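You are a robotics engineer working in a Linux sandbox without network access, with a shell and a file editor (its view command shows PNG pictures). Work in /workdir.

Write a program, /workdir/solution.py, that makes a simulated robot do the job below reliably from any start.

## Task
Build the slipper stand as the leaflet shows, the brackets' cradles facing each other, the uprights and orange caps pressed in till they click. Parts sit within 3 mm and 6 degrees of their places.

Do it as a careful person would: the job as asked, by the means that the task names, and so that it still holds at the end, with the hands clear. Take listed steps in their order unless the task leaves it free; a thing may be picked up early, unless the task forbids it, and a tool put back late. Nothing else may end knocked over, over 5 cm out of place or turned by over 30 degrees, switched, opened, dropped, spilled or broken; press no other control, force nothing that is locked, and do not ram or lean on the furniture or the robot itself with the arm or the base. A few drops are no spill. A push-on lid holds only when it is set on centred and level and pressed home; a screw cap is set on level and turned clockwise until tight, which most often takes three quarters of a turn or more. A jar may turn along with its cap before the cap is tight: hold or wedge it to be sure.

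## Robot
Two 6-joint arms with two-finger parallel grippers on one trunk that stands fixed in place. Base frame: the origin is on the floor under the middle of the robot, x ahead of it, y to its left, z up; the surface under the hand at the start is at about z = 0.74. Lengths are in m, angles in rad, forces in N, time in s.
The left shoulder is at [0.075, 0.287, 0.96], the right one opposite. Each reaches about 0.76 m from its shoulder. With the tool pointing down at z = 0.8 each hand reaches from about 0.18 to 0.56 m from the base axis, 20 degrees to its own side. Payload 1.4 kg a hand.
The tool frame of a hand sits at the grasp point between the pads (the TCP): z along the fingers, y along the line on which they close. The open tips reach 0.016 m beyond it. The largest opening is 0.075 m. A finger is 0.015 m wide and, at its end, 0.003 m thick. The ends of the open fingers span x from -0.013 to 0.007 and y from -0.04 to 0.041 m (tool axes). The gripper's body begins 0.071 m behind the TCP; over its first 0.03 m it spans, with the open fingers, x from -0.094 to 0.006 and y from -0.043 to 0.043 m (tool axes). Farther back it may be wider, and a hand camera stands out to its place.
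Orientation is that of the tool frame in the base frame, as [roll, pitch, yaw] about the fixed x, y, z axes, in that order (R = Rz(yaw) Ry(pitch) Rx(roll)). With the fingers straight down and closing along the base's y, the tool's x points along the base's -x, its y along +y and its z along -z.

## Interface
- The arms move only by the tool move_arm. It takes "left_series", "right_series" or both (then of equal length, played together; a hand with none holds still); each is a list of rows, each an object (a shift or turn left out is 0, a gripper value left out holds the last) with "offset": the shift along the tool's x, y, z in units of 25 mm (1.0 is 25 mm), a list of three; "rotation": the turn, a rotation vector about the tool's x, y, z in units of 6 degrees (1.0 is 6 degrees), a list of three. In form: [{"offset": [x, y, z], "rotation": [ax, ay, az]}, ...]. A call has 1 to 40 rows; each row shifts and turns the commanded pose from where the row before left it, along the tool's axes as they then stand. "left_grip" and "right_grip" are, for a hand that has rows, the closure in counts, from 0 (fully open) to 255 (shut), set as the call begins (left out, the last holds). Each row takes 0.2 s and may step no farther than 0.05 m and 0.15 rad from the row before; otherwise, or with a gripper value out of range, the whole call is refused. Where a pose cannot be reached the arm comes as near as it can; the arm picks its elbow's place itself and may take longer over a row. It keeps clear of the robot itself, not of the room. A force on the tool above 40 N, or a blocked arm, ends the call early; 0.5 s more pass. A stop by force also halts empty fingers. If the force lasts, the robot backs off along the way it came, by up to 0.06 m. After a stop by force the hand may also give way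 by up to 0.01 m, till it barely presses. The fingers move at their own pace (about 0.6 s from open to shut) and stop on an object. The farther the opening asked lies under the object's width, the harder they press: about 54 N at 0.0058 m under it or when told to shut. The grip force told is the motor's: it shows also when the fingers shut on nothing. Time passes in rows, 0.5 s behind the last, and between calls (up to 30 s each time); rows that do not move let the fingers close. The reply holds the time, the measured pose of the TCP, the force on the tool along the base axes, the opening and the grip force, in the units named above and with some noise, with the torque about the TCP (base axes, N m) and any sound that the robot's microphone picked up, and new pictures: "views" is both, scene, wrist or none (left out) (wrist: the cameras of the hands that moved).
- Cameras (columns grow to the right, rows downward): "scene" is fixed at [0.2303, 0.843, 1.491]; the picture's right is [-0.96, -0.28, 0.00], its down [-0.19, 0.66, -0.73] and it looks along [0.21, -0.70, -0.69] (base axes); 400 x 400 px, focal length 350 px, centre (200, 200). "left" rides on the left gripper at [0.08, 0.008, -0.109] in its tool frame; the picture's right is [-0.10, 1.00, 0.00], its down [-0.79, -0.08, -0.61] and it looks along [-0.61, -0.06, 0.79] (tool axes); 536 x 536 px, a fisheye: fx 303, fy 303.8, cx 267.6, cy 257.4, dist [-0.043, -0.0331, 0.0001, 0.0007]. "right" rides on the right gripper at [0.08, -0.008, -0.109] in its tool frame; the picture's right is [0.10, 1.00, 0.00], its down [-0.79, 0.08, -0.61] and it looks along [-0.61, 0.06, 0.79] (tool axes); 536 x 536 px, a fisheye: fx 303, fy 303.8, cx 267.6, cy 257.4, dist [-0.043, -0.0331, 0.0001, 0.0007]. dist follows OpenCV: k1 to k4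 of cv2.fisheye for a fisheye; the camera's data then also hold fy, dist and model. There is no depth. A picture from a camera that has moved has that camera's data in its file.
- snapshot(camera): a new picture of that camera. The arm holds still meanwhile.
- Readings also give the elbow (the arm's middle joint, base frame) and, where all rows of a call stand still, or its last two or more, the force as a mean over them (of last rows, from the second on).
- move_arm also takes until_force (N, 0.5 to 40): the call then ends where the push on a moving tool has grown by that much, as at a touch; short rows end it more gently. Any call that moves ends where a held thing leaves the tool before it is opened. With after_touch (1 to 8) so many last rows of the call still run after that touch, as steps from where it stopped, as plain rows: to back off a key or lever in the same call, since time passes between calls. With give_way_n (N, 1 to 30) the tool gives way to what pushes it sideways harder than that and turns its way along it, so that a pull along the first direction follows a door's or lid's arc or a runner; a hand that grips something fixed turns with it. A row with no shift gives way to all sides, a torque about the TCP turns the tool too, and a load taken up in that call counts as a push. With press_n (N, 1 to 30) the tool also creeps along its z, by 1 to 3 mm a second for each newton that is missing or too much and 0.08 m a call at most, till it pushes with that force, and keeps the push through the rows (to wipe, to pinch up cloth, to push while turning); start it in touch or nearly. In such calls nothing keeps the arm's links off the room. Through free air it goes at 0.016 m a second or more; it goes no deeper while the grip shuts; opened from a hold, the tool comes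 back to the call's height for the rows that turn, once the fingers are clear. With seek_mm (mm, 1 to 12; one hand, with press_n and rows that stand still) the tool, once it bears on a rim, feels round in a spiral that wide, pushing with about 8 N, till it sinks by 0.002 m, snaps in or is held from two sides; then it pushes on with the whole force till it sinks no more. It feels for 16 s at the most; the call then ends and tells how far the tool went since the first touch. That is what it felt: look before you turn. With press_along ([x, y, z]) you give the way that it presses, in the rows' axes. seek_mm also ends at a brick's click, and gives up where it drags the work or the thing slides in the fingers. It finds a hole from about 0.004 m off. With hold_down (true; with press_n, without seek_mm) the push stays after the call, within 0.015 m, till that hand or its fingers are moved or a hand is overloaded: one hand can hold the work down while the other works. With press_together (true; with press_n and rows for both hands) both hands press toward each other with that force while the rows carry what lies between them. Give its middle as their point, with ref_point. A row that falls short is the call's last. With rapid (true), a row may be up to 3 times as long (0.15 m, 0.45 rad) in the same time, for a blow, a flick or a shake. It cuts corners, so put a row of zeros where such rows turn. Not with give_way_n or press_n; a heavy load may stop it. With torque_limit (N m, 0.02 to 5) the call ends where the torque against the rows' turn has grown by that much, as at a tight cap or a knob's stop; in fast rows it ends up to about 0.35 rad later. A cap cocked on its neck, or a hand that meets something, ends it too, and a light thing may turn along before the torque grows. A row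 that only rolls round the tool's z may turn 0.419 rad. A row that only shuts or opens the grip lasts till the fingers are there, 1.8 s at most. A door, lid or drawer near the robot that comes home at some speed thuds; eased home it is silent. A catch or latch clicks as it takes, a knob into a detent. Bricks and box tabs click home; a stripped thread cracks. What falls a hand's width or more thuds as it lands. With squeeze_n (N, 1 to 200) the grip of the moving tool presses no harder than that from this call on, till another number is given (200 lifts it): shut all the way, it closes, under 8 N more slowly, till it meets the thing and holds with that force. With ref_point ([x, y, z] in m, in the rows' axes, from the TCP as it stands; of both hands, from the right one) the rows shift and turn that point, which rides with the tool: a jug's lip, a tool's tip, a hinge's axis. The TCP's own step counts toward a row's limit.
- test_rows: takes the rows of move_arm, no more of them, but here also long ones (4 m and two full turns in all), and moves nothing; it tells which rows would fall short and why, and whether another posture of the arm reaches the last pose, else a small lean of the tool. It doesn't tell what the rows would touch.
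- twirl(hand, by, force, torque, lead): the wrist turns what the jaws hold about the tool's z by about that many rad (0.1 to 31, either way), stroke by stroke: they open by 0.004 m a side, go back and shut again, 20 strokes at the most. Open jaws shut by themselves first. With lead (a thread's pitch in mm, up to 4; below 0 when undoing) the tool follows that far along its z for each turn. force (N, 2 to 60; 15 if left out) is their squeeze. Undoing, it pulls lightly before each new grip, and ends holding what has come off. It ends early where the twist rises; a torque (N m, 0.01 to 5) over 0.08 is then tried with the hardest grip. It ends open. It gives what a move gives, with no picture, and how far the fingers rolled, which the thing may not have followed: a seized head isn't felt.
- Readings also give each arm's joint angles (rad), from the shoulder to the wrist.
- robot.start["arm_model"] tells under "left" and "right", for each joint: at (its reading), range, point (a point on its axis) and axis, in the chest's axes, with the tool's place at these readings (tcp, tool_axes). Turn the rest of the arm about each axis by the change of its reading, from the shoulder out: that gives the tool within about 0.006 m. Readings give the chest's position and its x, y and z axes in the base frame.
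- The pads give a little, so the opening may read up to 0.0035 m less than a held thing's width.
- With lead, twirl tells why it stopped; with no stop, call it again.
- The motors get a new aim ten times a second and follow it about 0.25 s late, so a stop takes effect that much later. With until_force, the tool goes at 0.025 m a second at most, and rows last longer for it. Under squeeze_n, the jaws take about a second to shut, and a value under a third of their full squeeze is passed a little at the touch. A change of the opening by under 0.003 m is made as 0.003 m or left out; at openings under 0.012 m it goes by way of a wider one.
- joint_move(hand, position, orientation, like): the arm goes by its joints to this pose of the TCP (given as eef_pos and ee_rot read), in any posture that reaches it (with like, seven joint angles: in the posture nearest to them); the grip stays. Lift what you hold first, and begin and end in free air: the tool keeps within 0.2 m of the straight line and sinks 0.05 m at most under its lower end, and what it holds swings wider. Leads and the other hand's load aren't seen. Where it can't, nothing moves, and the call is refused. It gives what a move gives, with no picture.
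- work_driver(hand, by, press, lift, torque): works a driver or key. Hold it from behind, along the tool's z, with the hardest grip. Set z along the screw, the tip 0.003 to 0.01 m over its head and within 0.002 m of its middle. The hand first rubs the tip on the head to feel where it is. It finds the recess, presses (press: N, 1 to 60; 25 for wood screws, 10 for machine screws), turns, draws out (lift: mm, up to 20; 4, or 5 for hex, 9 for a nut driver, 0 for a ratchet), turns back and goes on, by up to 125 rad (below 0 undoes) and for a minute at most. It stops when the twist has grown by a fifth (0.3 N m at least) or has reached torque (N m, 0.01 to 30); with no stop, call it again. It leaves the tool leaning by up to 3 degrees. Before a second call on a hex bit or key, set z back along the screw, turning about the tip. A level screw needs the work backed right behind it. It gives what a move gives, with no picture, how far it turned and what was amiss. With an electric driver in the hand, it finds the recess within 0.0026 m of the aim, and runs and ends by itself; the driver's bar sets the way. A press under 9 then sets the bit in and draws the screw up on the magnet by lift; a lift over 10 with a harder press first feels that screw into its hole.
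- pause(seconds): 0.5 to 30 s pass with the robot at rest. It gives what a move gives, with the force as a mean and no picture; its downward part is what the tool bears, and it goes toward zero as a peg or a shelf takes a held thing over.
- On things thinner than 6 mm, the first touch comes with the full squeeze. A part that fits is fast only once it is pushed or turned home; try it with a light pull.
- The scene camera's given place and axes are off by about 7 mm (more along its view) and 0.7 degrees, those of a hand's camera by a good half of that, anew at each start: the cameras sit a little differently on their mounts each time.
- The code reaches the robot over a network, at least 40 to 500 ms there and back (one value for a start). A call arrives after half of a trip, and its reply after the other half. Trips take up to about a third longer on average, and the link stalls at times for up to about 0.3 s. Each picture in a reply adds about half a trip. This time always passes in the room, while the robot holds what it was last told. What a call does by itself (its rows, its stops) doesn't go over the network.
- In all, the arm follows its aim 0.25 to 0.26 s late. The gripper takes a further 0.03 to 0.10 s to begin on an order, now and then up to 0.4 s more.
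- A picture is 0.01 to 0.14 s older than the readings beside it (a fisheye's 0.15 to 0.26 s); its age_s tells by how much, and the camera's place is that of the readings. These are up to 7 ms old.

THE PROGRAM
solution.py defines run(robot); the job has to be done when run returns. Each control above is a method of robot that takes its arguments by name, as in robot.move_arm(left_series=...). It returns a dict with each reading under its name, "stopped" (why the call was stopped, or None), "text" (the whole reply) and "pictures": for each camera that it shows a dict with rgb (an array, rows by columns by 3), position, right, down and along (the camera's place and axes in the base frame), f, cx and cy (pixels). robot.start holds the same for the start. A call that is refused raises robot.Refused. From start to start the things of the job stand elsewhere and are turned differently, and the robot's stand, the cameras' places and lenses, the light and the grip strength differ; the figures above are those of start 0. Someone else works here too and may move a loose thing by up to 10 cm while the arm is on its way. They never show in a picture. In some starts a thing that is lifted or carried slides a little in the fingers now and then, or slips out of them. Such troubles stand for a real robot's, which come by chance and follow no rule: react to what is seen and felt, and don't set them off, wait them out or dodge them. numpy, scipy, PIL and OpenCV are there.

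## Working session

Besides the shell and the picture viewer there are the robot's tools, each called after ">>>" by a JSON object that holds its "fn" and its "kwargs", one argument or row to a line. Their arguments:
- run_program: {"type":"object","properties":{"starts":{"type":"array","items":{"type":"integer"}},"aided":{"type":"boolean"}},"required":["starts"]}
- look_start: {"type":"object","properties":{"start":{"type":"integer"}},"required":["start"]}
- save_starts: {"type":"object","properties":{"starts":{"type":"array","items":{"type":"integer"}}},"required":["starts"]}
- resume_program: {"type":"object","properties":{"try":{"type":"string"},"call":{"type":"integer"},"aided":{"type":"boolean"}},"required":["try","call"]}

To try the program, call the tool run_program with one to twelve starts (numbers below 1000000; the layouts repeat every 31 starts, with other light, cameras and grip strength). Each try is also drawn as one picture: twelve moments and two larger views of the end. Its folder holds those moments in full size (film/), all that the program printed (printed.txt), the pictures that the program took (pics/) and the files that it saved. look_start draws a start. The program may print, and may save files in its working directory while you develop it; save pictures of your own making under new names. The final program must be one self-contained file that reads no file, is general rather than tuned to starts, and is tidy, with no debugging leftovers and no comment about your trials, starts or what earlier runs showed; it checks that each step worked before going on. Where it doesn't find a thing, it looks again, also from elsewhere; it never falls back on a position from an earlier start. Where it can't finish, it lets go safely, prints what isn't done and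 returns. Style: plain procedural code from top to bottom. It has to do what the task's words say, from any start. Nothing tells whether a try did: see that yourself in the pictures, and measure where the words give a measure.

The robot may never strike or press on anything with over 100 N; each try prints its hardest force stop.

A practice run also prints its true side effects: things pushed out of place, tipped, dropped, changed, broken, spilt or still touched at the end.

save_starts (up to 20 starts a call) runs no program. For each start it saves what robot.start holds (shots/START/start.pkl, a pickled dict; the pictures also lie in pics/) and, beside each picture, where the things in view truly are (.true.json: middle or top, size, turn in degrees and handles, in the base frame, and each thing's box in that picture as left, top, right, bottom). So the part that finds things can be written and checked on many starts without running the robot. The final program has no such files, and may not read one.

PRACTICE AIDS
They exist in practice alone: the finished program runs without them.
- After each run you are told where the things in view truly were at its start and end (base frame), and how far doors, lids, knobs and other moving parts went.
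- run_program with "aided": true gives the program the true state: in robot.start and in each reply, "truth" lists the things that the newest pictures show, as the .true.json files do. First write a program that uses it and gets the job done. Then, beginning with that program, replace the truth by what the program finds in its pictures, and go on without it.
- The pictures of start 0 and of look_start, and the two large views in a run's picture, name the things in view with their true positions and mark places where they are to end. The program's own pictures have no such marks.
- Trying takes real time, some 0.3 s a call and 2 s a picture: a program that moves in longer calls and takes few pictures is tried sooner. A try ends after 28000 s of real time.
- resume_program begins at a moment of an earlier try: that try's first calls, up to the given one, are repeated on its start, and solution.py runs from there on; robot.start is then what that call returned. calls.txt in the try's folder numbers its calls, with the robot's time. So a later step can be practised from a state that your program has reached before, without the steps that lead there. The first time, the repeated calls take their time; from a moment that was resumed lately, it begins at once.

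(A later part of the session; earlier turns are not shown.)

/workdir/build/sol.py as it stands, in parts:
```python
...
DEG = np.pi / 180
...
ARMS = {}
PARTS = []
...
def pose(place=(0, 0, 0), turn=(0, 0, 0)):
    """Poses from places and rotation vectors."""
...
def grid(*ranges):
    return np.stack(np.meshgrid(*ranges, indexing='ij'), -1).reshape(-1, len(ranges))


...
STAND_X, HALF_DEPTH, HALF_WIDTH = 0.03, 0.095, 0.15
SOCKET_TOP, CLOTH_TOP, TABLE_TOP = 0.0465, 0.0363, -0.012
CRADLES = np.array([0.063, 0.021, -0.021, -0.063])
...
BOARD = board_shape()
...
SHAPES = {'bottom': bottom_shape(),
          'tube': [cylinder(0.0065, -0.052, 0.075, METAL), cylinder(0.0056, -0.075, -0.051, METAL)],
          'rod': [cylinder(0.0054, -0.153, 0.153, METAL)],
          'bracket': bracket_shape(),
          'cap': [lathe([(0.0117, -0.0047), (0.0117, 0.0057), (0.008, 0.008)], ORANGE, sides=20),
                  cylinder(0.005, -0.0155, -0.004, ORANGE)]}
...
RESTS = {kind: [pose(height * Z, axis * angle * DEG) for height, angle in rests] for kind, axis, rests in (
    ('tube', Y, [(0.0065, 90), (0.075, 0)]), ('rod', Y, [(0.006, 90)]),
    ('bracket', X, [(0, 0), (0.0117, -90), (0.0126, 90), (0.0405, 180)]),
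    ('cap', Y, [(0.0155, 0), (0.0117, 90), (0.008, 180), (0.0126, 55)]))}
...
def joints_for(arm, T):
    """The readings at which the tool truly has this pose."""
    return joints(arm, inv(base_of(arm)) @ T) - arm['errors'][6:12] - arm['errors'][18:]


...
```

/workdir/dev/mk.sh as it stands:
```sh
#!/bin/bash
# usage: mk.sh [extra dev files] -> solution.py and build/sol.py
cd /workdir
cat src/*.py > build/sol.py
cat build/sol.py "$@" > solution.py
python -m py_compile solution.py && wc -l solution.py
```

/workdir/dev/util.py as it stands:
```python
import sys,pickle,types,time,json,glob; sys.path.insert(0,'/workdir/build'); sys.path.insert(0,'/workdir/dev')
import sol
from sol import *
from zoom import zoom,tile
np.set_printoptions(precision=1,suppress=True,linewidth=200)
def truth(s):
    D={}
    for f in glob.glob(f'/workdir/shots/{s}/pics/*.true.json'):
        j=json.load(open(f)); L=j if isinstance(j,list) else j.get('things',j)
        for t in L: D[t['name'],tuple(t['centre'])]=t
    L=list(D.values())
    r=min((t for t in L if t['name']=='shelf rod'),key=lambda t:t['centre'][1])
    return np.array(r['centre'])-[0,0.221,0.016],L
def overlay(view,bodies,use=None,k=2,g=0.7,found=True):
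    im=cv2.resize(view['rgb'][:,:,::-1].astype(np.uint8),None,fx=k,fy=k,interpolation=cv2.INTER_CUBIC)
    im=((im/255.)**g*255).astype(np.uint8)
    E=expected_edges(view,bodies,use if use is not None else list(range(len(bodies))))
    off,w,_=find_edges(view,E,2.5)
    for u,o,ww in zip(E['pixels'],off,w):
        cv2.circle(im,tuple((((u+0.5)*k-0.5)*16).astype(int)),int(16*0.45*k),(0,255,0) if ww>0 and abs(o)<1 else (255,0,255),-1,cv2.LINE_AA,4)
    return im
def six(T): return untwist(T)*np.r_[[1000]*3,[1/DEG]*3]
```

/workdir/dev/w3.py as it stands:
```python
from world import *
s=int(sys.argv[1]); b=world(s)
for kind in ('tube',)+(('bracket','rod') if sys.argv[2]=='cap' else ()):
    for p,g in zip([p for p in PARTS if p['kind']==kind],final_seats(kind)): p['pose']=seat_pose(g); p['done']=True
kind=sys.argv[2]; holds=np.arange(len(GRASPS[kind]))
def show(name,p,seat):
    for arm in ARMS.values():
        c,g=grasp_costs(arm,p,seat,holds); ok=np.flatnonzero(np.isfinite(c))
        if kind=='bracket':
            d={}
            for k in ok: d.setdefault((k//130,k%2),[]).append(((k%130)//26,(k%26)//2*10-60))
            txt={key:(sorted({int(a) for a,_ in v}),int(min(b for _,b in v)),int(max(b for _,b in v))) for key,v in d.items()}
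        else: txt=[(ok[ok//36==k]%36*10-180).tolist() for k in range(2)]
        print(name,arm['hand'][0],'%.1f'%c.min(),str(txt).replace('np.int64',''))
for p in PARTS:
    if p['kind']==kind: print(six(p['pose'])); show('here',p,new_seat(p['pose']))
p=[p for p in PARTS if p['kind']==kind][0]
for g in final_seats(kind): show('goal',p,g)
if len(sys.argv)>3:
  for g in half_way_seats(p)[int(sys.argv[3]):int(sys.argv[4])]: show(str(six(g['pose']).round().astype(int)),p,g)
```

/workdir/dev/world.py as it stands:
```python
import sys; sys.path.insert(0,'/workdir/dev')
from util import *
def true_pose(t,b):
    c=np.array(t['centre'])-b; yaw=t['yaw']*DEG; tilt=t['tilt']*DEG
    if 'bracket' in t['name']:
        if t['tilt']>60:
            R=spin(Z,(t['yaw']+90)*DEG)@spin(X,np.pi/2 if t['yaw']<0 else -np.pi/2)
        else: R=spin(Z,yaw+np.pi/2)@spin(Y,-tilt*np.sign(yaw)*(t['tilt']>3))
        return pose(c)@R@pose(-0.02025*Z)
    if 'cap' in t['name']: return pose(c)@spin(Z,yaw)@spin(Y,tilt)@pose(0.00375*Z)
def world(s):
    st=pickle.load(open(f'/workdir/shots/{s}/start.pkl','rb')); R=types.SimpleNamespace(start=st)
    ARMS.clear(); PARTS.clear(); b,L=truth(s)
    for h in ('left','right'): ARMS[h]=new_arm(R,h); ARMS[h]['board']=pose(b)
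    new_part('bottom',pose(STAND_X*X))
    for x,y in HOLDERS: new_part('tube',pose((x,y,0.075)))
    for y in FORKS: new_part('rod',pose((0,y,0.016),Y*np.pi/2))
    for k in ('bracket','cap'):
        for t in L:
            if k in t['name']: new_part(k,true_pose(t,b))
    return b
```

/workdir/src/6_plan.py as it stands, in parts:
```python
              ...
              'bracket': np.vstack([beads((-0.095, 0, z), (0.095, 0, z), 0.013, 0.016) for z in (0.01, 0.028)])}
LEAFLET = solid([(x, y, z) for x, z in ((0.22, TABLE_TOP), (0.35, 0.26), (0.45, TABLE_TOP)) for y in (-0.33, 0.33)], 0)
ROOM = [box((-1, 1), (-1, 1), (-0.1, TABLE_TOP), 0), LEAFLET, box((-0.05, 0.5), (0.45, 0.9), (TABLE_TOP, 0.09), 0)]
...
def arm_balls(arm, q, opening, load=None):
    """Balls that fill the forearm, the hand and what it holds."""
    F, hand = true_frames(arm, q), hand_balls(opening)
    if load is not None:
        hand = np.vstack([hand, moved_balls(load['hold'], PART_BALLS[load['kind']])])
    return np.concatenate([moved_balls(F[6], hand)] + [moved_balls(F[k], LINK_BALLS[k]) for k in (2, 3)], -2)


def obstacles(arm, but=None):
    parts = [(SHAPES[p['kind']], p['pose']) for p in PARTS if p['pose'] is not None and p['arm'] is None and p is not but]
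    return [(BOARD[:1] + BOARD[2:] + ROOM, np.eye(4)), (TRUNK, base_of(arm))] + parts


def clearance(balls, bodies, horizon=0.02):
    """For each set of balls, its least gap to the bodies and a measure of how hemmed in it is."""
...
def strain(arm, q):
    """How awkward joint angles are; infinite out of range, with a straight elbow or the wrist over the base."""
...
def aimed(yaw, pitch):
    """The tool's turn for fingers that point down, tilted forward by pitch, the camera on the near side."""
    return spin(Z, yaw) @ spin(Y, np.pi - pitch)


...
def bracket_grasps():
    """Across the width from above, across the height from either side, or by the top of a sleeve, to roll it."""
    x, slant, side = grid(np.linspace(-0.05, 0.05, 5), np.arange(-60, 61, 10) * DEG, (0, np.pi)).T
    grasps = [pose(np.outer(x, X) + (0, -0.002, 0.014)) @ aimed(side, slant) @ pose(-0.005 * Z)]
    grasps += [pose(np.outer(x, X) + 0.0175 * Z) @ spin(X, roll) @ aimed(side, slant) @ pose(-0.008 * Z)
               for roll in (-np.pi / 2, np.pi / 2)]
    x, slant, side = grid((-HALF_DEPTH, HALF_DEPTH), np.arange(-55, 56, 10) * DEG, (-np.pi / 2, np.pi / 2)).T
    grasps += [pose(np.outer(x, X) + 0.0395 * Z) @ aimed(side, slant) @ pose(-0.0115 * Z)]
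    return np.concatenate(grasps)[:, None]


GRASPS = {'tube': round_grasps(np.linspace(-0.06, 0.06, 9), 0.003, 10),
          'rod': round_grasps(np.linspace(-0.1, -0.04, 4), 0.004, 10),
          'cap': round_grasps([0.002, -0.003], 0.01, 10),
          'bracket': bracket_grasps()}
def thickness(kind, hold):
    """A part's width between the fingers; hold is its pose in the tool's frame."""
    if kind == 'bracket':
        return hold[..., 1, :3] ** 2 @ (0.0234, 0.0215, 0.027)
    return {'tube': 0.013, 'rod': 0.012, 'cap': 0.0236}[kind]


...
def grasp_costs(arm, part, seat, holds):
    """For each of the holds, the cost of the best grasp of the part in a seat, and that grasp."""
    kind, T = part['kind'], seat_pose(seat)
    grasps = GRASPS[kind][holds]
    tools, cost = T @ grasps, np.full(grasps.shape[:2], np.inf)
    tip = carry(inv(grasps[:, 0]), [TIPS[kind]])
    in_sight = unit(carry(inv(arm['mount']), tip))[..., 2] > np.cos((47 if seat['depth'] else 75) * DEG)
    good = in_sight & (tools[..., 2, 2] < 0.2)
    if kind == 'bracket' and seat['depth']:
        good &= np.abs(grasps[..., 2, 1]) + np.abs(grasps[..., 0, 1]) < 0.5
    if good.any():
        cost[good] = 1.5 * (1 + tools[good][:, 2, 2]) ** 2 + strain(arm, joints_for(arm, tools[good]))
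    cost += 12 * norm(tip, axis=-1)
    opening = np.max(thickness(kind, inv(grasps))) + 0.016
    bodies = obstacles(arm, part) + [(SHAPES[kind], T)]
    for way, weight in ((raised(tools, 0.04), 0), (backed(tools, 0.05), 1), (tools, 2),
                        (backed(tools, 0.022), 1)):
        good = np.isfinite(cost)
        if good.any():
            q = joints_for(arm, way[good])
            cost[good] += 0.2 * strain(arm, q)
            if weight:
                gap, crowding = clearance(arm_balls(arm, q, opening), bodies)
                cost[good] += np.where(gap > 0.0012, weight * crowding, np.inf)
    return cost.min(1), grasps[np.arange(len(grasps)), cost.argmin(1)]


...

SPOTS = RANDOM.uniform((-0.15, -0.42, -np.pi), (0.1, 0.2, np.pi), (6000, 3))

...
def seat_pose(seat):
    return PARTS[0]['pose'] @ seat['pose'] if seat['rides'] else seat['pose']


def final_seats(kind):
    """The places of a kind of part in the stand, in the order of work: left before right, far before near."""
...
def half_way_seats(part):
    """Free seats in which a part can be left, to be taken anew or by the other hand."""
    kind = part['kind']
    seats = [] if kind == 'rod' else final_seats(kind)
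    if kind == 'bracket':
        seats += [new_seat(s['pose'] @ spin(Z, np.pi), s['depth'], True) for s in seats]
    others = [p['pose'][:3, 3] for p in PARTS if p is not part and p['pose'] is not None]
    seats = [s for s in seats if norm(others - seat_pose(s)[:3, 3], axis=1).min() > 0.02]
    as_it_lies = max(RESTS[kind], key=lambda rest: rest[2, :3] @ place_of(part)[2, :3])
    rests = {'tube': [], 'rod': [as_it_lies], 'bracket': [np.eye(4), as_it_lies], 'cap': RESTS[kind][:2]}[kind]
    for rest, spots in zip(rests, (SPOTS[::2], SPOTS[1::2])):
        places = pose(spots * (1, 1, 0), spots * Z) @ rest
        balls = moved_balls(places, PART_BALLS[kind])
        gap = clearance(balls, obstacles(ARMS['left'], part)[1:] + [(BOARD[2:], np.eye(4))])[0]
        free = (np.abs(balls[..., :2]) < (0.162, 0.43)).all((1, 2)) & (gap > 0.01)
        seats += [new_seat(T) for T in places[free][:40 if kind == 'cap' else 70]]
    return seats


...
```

View /workdir/v/a.png

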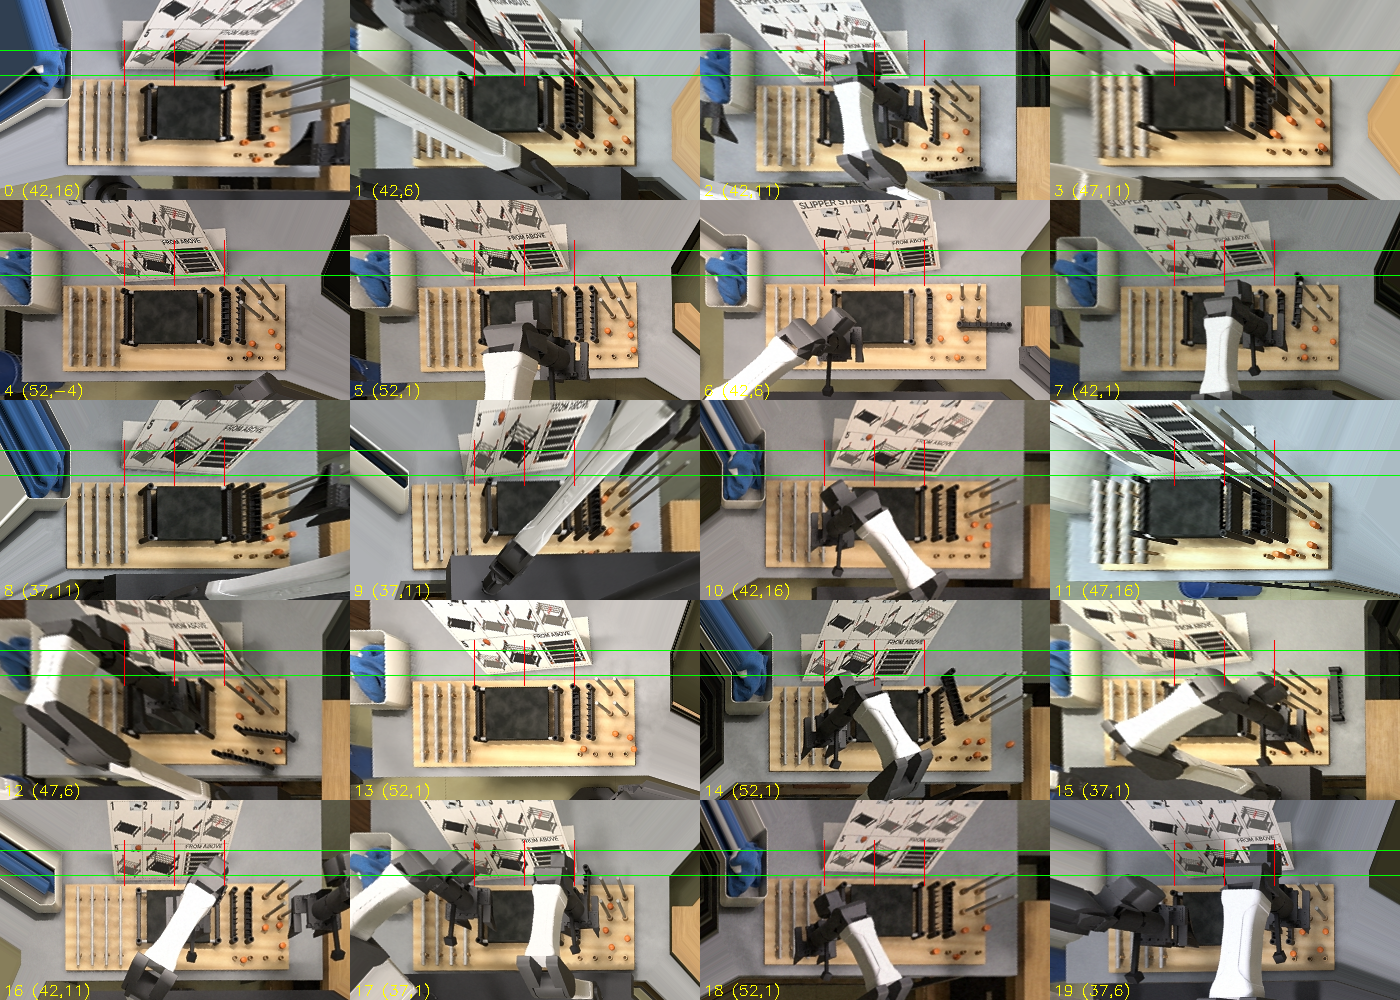

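```bash
cd /workdir && python - <<'EOF'
s=open('src/6_plan.py').read()
s=s.replace("((0.22, TABLE_TOP), (0.35, 0.26), (0.45, TABLE_TOP)) for y in (-0.33, 0.33)]","((0.21, TABLE_TOP), (0.34, 0.26), (0.45, TABLE_TOP)) for y in (-0.2, 0.3)]")
s=s.replace("""        gap = clearance(balls, obstacles(ARMS['left'], part)[1:] + [(BOARD[2:], np.eye(4))])[0]
        free = (np.abs(balls[..., :2]) < (0.162, 0.43)).all((1, 2)) & (gap > 0.01)
""","""        bodies = obstacles(ARMS['left'], part)[1:] + [(BOARD[2:], np.eye(4))]
        gap = clearance(np.concatenate([balls, balls + (0, 0, 0.02, 0)], 1), bodies)[0]
        free = (np.abs(balls[..., :2]) < (0.16, 0.43)).all((1, 2)) & (gap > (0.018 if kind == 'cap' else 0.01))
""")
open('src/6_plan.py','w').write(s)
EOF
dev/mk.sh; cd dev; export OMP_NUM_THREADS=1; timeout 550 python w2.py 0 2 4 12 14 18 20 22  > /tmp/a.txt & timeout 550 python w2.py 3 5 7 15 17 23 25 26 30 > /tmp/b.txt; wait; cat /tmp/a.txt /tmp/b.txt | grep -E "^[0-9]|inf|bracket|none|cap" | sed 's/  */ /g'
```

```text
1020 solution.py
0 [420. 160.] 28s
 bracket 11:Rp20-p20 inf:
 cap 8:Lp30-p30 8:Lp30-p30 20:Rp40-p50@[ -1 -41 1]Rp20-p70 inf:
2 [420. 110.] 5s
 bracket 11:Rp20-p20 22:Rp14-p0@[-14 -1 0]Lp10-p10
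 cap 8:Lp40-p40 8:Lp10-p10 9:Rp40-p40 8:Lp40-p40
4 [520. -40.] 17s
 bracket 12:Rp20-p20 24:Rp35-p35@[-12 -2 0]Lp30-p30
 cap 15:Rp20-p20@[-13 -6 2]Lp50-p50 8:Rp40-p40 9:Rp50-p50 8:Rp20-p20
12 [470. 60.] 19s
 bracket 14:Rp10-p10 22:Rp0-p10@[-14 -7 0]Lp20-p20
 cap 15:Rp10-p10@[-15 -12 2]Lp40-p40 9:Rp50-p50 8:Rp40-p40 9:Rp20-p20
14 [520. 10.] 25s
 bracket 22:Rp5-p5@[-13 5 0]Rp20-p20 24:Rp35-p35@[-12 -2 0]Lp20-p20
 cap 15:Rp20-p20@[-13 -6 2]Lp50-p50 9:Rp5-p50 9:Rp50-p50 11:Rp13-p80
18 [520. 10.] 21s
 bracket 12:Rp20-p20 24:Rp35-p35@[-12 -2 0]Lp20-p20
 cap 8:Lp50-p50 9:Rp50-p50 9:Rp50-p50 15:Rp25-p70
20 [470. -40.] 14s
 bracket 11:Rp20-p20 19:Rp40-p40
 cap 9:Lp50-p50 8:Rp40-p40 9:Rp40-p40 8:Rp20-p20
22 [520. 10.] 29s
 bracket 12:Rp20-p20 24:Rp35-p35@[-12 -2 0]Lp20-p20
 cap 9:Lp50-p50 9:Rp50-p50 9:Rp50-p50 21:Rp50-p40@[ -1 -41 1]Rp20-p70
3 [470. 110.] 15s
 bracket 22:Rp10-p10@[-14 -10 0]Lp40-p40 22:Rp10-p10@[-14 -1 0]Lp20-p20
 cap 8:Lp40-p40 8:Lp40-p40 9:Rp50-p50 8:Rp20-p20
5 [520. 10.] 19s
 bracket 12:Rp20-p20 24:Rp35-p35@[-12 -2 0]Lp20-p20
 cap 15:Rp20-p20@[-13 -6 2]Lp50-p50 9:Rp50-p50 9:Rp50-p50 8:Rp20-p20
7 [420. 10.] 15s
 bracket 22:Rp5-p5@[-13 -10 0]Rp10-p10 26:Rp35-p35@[ -9 -20 0]Lp50-p50
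 cap 9:Lp40-p40 9:Rp40-p40 8:Rp30-p30 8:Rp10-p10
15 [370. 10.] 12s
 bracket 11:Rp10-p10 48:Rp0-p0@[ 1 -28 1]Rp35-p55@[ -5 -24 0]Rp30-p30
 cap 8:Lp40-p40 9:Rp30-p30 8:Rp20-p20 9:Rp10-p10
17 [370. 10.] 8s
 bracket 12:Rp20-p20 26:Rp0-p0@[ -9 -21 0]Lp30-p30
 cap 10:Rp50-p50 9:Rp30-p30 8:Rp20-p20 9:Rp10-p10
23 [470. 10.] 22s
 bracket 11:Rp20-p20 25:Rp35-p35@[-13 1 0]Lp20-p20
 cap 15:Rp20-p20@[-13 -6 2]Lp40-p40 8:Rp40-p40 8:Rp40-p40 8:Rp20-p20
25 [370. 110.] 7s
 bracket 11:Rp20-p20 28:Rp35-p35@[ 0 -24 0]Lp0-p0
 cap 8:Lp30-p30 8:Lp20-p20 8:Lp40-p40 8:Lp40-p40
26 [470. 60.] 19s
 bracket 14:Rp10-p10 19:Lp40-p40
 cap 9:Lp40-p40 9:Rp50-p50 8:Rp40-p40 10:Rp15-p40
30 [470. -40.] 15s
 bracket 13:Rp10-p10 21:Rp40-p40
 cap 9:Lp50-p50 8:Rp30-p30 8:Rp40-p40 11:Rp23-p70
```

```bash
cd /workdir && python - <<'EOF'
s=open('src/6_plan.py').read()
s=s.replace("""    rests = {'tube': [], 'rod': [as_it_lies], 'bracket': [np.eye(4), as_it_lies], 'cap': RESTS[kind][:2]}[kind]
    for rest, spots in zip(rests, (SPOTS[::2], SPOTS[1::2])):
""","""    rests = {'tube': [], 'rod': [], 'bracket': RESTS[kind][:1], 'cap': RESTS[kind][:2]}[kind]
    for rest, spots in zip(rests + [as_it_lies] * (kind != 'tube'), SPOTS):
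""")
s=s.replace("(6000, 3))","(3, 3000, 3))")
s=s.replace("""        cost[good] = 1.5 * (1 + tools[good][:, 2, 2]) ** 2 + strain(arm, joints_for(arm, tools[good]))
""","""        cost[good] = (1.5 * (1 + tools[good][:, 2, 2]) ** 2 + 2 * np.exp(4 * tools[good][:, 2, :3] @ arm['mount'][:3, 2])
                      + strain(arm, joints_for(arm, tools[good])))
""")
open('src/6_plan.py','w').write(s)
EOF
dev/mk.sh; cd dev; python w3.py 0 bracket | head -3;  export OMP_NUM_THREADS=1; timeout 550 python w2.py 0 14 > /tmp/a.txt & timeout 550 python w2.py 22 18 > /tmp/b.txt; wait; cat /tmp/a.txt /tmp/b.txt | sed 's/  */ /g'
```

```text
1021 solution.py
[ 218.2 -247.2   -0.   -66.8  -72.9   72.9]
here l inf {}
here r inf {}
0 [420. 160.] 55s
 tube 23:Rp20-p20@[ -6 -15 10]Lp20-p20 19:Lp60-p60 12:Rp30-p30 11:Rp20-p20
 bracket 12:Rp20-p20 inf:
 rod 11:Lp0-p20 11:Lp0-p20 10:Lp0-p20 11:Lp10-p10
 cap 9:Lp30-p30 9:Lp20-p20 26:Rp40-p50@[ -7 -38 1]Rp30-p60 30:Rp0-pnan@[-14 -12 1]Rp50-p40@[ -7 -38 1]Lp40-p50
14 [520. 10.] 45s
 tube 25:Rp30-p30@[ -6 -15 10]Lp40-p40 13:Rp40-p40 13:Rp40-p40 12:Rp20-p20
 bracket 23:Rp5-p5@[-13 5 0]Rp20-p20 25:Rp35-p35@[-12 1 0]Lp20-p20
 rod 11:Lp0-p40 11:Lp0-p30 11:Lp0-p30 11:Lp10-p20
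 cap 19:Rp0-pnan@[-14 -12 2]Lp50-p50 10:Rp5-p50 12:Rp50-p50 21:Rp13-p10@[-12 -4 1]Rp40-p50
22 [520. 10.] 41s
 tube 25:Rp30-p30@[ -6 -15 10]Lp40-p40 13:Rp40-p40 13:Rp40-p40 12:Rp20-p20
 bracket 12:Rp20-p20 25:Rp35-p35@[-12 -2 0]Lp20-p20
 rod 11:Lp0-p40 11:Lp0-p30 11:Lp0-p30 11:Lp10-p20
 cap 12:Lp50-p50 12:Rp50-p50 12:Rp50-p50 24:Rp50-p40@[ -7 -38 1]Rp30-p60
18 [520. 10.] 29s
 tube 25:Rp30-p30@[ -6 -15 10]Lp40-p40 13:Rp40-p40 13:Rp40-p40 12:Rp20-p20
 bracket 12:Rp20-p20 25:Rp35-p35@[-12 -2 0]Lp20-p20
 rod 11:Lp0-p40 11:Lp0-p30 10:Lp0-p30 11:Lp10-p20
 cap 12:Lp50-p50 12:Rp50-p50 12:Rp50-p50 16:Rp25-p70/workdir/dev/w2.py:3: RuntimeWarning: invalid value encountered in arccos
  t=T@g; return 'p%.0f'%(np.arccos(-t[2,2])/DEG)
```

```bash
cd /workdir && python - <<'EOF'
s=open('src/6_plan.py').read()
s=s.replace('''    """Across the width from above, across the height from either side, or by the top of a sleeve, to roll it."""''','''    """Across the width from above, across the height from either side, and, to roll it, by a cradle or a sleeve."""''')
s=s.replace("""    x, slant, side = grid((-HALF_DEPTH, HALF_DEPTH), np.arange(-55, 56, 10) * DEG, (-np.pi / 2, np.pi / 2)).T
    grasps += [pose(np.outer(x, X) + 0.0395 * Z) @ aimed(side, slant) @ pose(-0.0115 * Z)]
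""","""    for xs, y, z in ((CRADLES, -0.0075, 0.027), ((-HALF_DEPTH, HALF_DEPTH), 0, 0.04)):
        x, slant, side = grid(xs, np.arange(-70, 71, 10) * DEG, (-np.pi / 2, np.pi / 2)).T
        grasps += [pose(np.outer(x, X) + (0, y, z)) @ aimed(side, slant) @ pose(-0.011 * Z)]
""")
s=s.replace("(0.0234, 0.0215, 0.027)","(0.022, 0.0215, 0.027)")
s=s.replace("opening = np.max(thickness(kind, inv(grasps))) + 0.016","opening = np.min(thickness(kind, inv(grasps))) + 0.016")
open('src/6_plan.py','w').write(s)
EOF
dev/mk.sh; cd dev; cat > w5.py <<'EOF'
from world import *
b=world(0)
for p,g in zip([p for p in PARTS if p['kind']=='tube'],final_seats('tube')): p['pose']=seat_pose(g); p['done']=True
p=[p for p in PARTS if p['kind']=='bracket'][0]; print(p['pose'].round(2))
arm=ARMS['right']; G=GRASPS['bracket'][:,0]; T=p['pose']@G; q=joints_for(arm,T); st=strain(arm,q)
for k in np.flatnonzero(np.isfinite(st)&(T[:,2,2]<0)):
    if k>=390:
        B=arm_balls(arm,q[k:k+1],0.0375)
        print(k,six(G[k]).round(),'pitch %.0f'%(np.arccos(-T[k,2,2])/DEG),'%.1f'%st[k],[round(1000*clearance(B,[o])[0][0],1) for o in obstacles(arm,p)[:1]+[(SHAPES['bracket'],p['pose'])]])
EOF
python w5.py | head -50
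```

```text
1022 solution.py
[[-0.1 -0.  -1.   0.2]
 [ 1.  -0.  -0.1 -0.2]
 [ 0.  -1.   0.  -0. ]
 [ 0.   0.   0.   1. ]]
392 [ 63. -17.  32. -91. -91. -52.] pitch 30 0.8 [np.float64(6.9), np.float64(-1.0)]
394 [ 63. -16.  34. -98. -98. -45.] pitch 40 0.1 [np.float64(6.9), np.float64(-1.1)]
396 [  63.  -15.   35. -104. -104.  -38.] pitch 50 0.1 [np.float64(-2.3), np.float64(-1.2)]
398 [  63.  -13.   37. -110. -110.  -30.] pitch 60 0.1 [np.float64(-29.7), np.float64(-1.5)]
400 [  63.  -11.   37. -116. -116.  -21.] pitch 70 0.1 [np.float64(-44.7), np.float64(-1.8)]
402 [  63.   -9.   38. -122. -122.  -11.] pitch 80 0.2 [np.float64(-69.4), np.float64(-2.6)]
404 [ 63.  -7.  38. 127. 127.  -0.] pitch 90 0.7 [np.float64(-52.5), np.float64(-3.1)]
422 [ 21. -17.  32. -91. -91. -52.] pitch 30 0.1 [np.float64(10.5), np.float64(2.6)]
424 [ 21. -16.  34. -98. -98. -45.] pitch 40 0.0 [np.float64(9.1), np.float64(4.0)]
426 [  21.  -15.   35. -104. -104.  -38.] pitch 50 0.0 [np.float64(-2.3), np.float64(4.7)]
428 [  21.  -13.   37. -110. -110.  -30.] pitch 60 0.1 [np.float64(-29.7), np.float64(5.0)]
430 [  21.  -11.   37. -116. -116.  -21.] pitch 70 0.1 [np.float64(-44.7), np.float64(4.9)]
432 [  21.   -9.   38. -122. -122.  -11.] pitch 80 0.2 [np.float64(-69.4), np.float64(5.1)]
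452 [-21. -17.  32. -91. -91. -52.] pitch 30 0.0 [np.float64(11.0), np.float64(2.6)]
454 [-21. -16.  34. -98. -98. -45.] pitch 40 0.0 [np.float64(10.1), np.float64(4.0)]
456 [ -21.  -15.   35. -104. -104.  -38.] pitch 50 0.0 [np.float64(-2.3), np.float64(4.7)]
458 [ -21.  -13.   37. -110. -110.  -30.] pitch 60 0.0 [np.float64(-29.7), np.float64(5.0)]
460 [ -21.  -11.   37. -116. -116.  -21.] pitch 70 0.1 [np.float64(-44.7), np.float64(4.9)]
462 [ -21.   -9.   38. -122. -122.  -11.] pitch 80 0.2 [np.float64(-69.4), np.float64(5.1)]
482 [-63. -17.  32. -91. -91. -52.] pitch 30 0.0 [np.float64(13.6), np.float64(-1.0)]
484 [-63. -16.  34. -98. -98. -45.] pitch 40 0.0 [np.float64(5.1), np.float64(-1.1)]
486 [ -63.  -15.   35. -104. -104.  -38.] pitch 50 0.0 [np.float64(-17.6), np.float64(-1.2)]
488 [ -63.  -13.   37. -110. -110.  -30.] pitch 60 0.0 [np.float64(-29.7), np.float64(-1.5)]
490 [ -63.  -11.   37. -116. -116.  -21.] pitch 70 0.0 [np.float64(-44.7), np.float64(-1.8)]
492 [ -63.   -9.   38. -122. -122.  -11.] pitch 80 0.3 [np.float64(-69.4), np.float64(-2.6)]
510 [-95. -10.  44. -84. -84. -59.] pitch 20 0.1 [np.float64(5.6), np.float64(-2.2)]
512 [-95. -10.  46. -91. -91. -52.] pitch 30 0.0 [np.float64(4.5), np.float64(-0.6)]
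514 [-95.  -8.  47. -98. -98. -45.] pitch 40 0.0 [np.float64(-2.4), np.float64(1.4)]
516 [ -95.   -7.   48. -104. -104.  -38.] pitch 50 0.0 [np.float64(-23.0), np.float64(2.4)]
518 [ -95.   -5.   50. -110. -110.  -30.] pitch 60 0.0 [np.float64(-26.8), np.float64(2.9)]
520 [ -95.   -4.   50. -116. -116.  -21.] pitch 70 0.0 [np.float64(-52.2), np.float64(3.6)]
522 [ -95.   -2.   51. -122. -122.  -11.] pitch 80 0.5 [np.float64(-61.9), np.float64(4.4)]
544 [ 95.  -8.  47. -98. -98. -45.] pitch 40 0.1 [np.float64(-5.5), np.float64(1.4)]
546 [  95.   -7.   48. -104. -104.  -38.] pitch 50 0.1 [np.float64(-9.8), np.float64(2.4)]
548 [  95.   -5.   50. -110. -110.  -30.] pitch 60 0.1 [np.float64(-26.8), np.float64(2.9)]
550 [  95.   -4.   50. -116. -116.  -21.] pitch 70 0.1 [np.float64(-52.2), np.float64(3.6)]
552 [  95.   -2.   51. -122. -122.  -11.] pitch 80 0.2 [np.float64(-62.0), np.float64(4.4)]
554 [ 95.   0.  51. 127. 127.  -0.] pitch 90 0.7 [np.float64(-52.0), np.float64(5.3)]
```

```bash
cd /workdir && sed -i 's/for xs, y, z in ((CRADLES, -0.0075/for xs, y, z in ((CRADLES[1:3], -0.0075/' src/6_plan.py && dev/mk.sh; cd dev; sed -i 's/np.arccos(-t\[2,2\])/np.arccos(min(1,-t[2,2]))/' w2.py; export OMP_NUM_THREADS=1; timeout 550 python w2.py 0 4 > /tmp/a.txt & timeout 550 python w2.py 15 7 > /tmp/b.txt; wait; cat /tmp/a.txt /tmp/b.txt | sed 's/  */ /g' | grep -E "^[0-9]|brack"
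```

```text
1022 solution.py
0 [420. 160.] 53s
 bracket 14:Rp20-p20 45:Rp30-p30@[ 7 -22 1]Rp40-p50@[ 1 -27 0]Lp30-p30
4 [520. -40.] 27s
 bracket 14:Rp20-p20 27:Rp30-p30@[-12 1 0]Lp20-p20
15 [370. 10.] 17s
 bracket 13:Rp10-p10 46:Rp30-p60@[ -1 -28 0]Rp0-p0@[-12 -1 0]Lp10-p10
7 [420. 10.] 22s
 bracket 24:Rp0-p0@[ 4 -29 0]Rp10-p10 33:Rp30-p30@[ -9 -20 0]Lp50-p50
```

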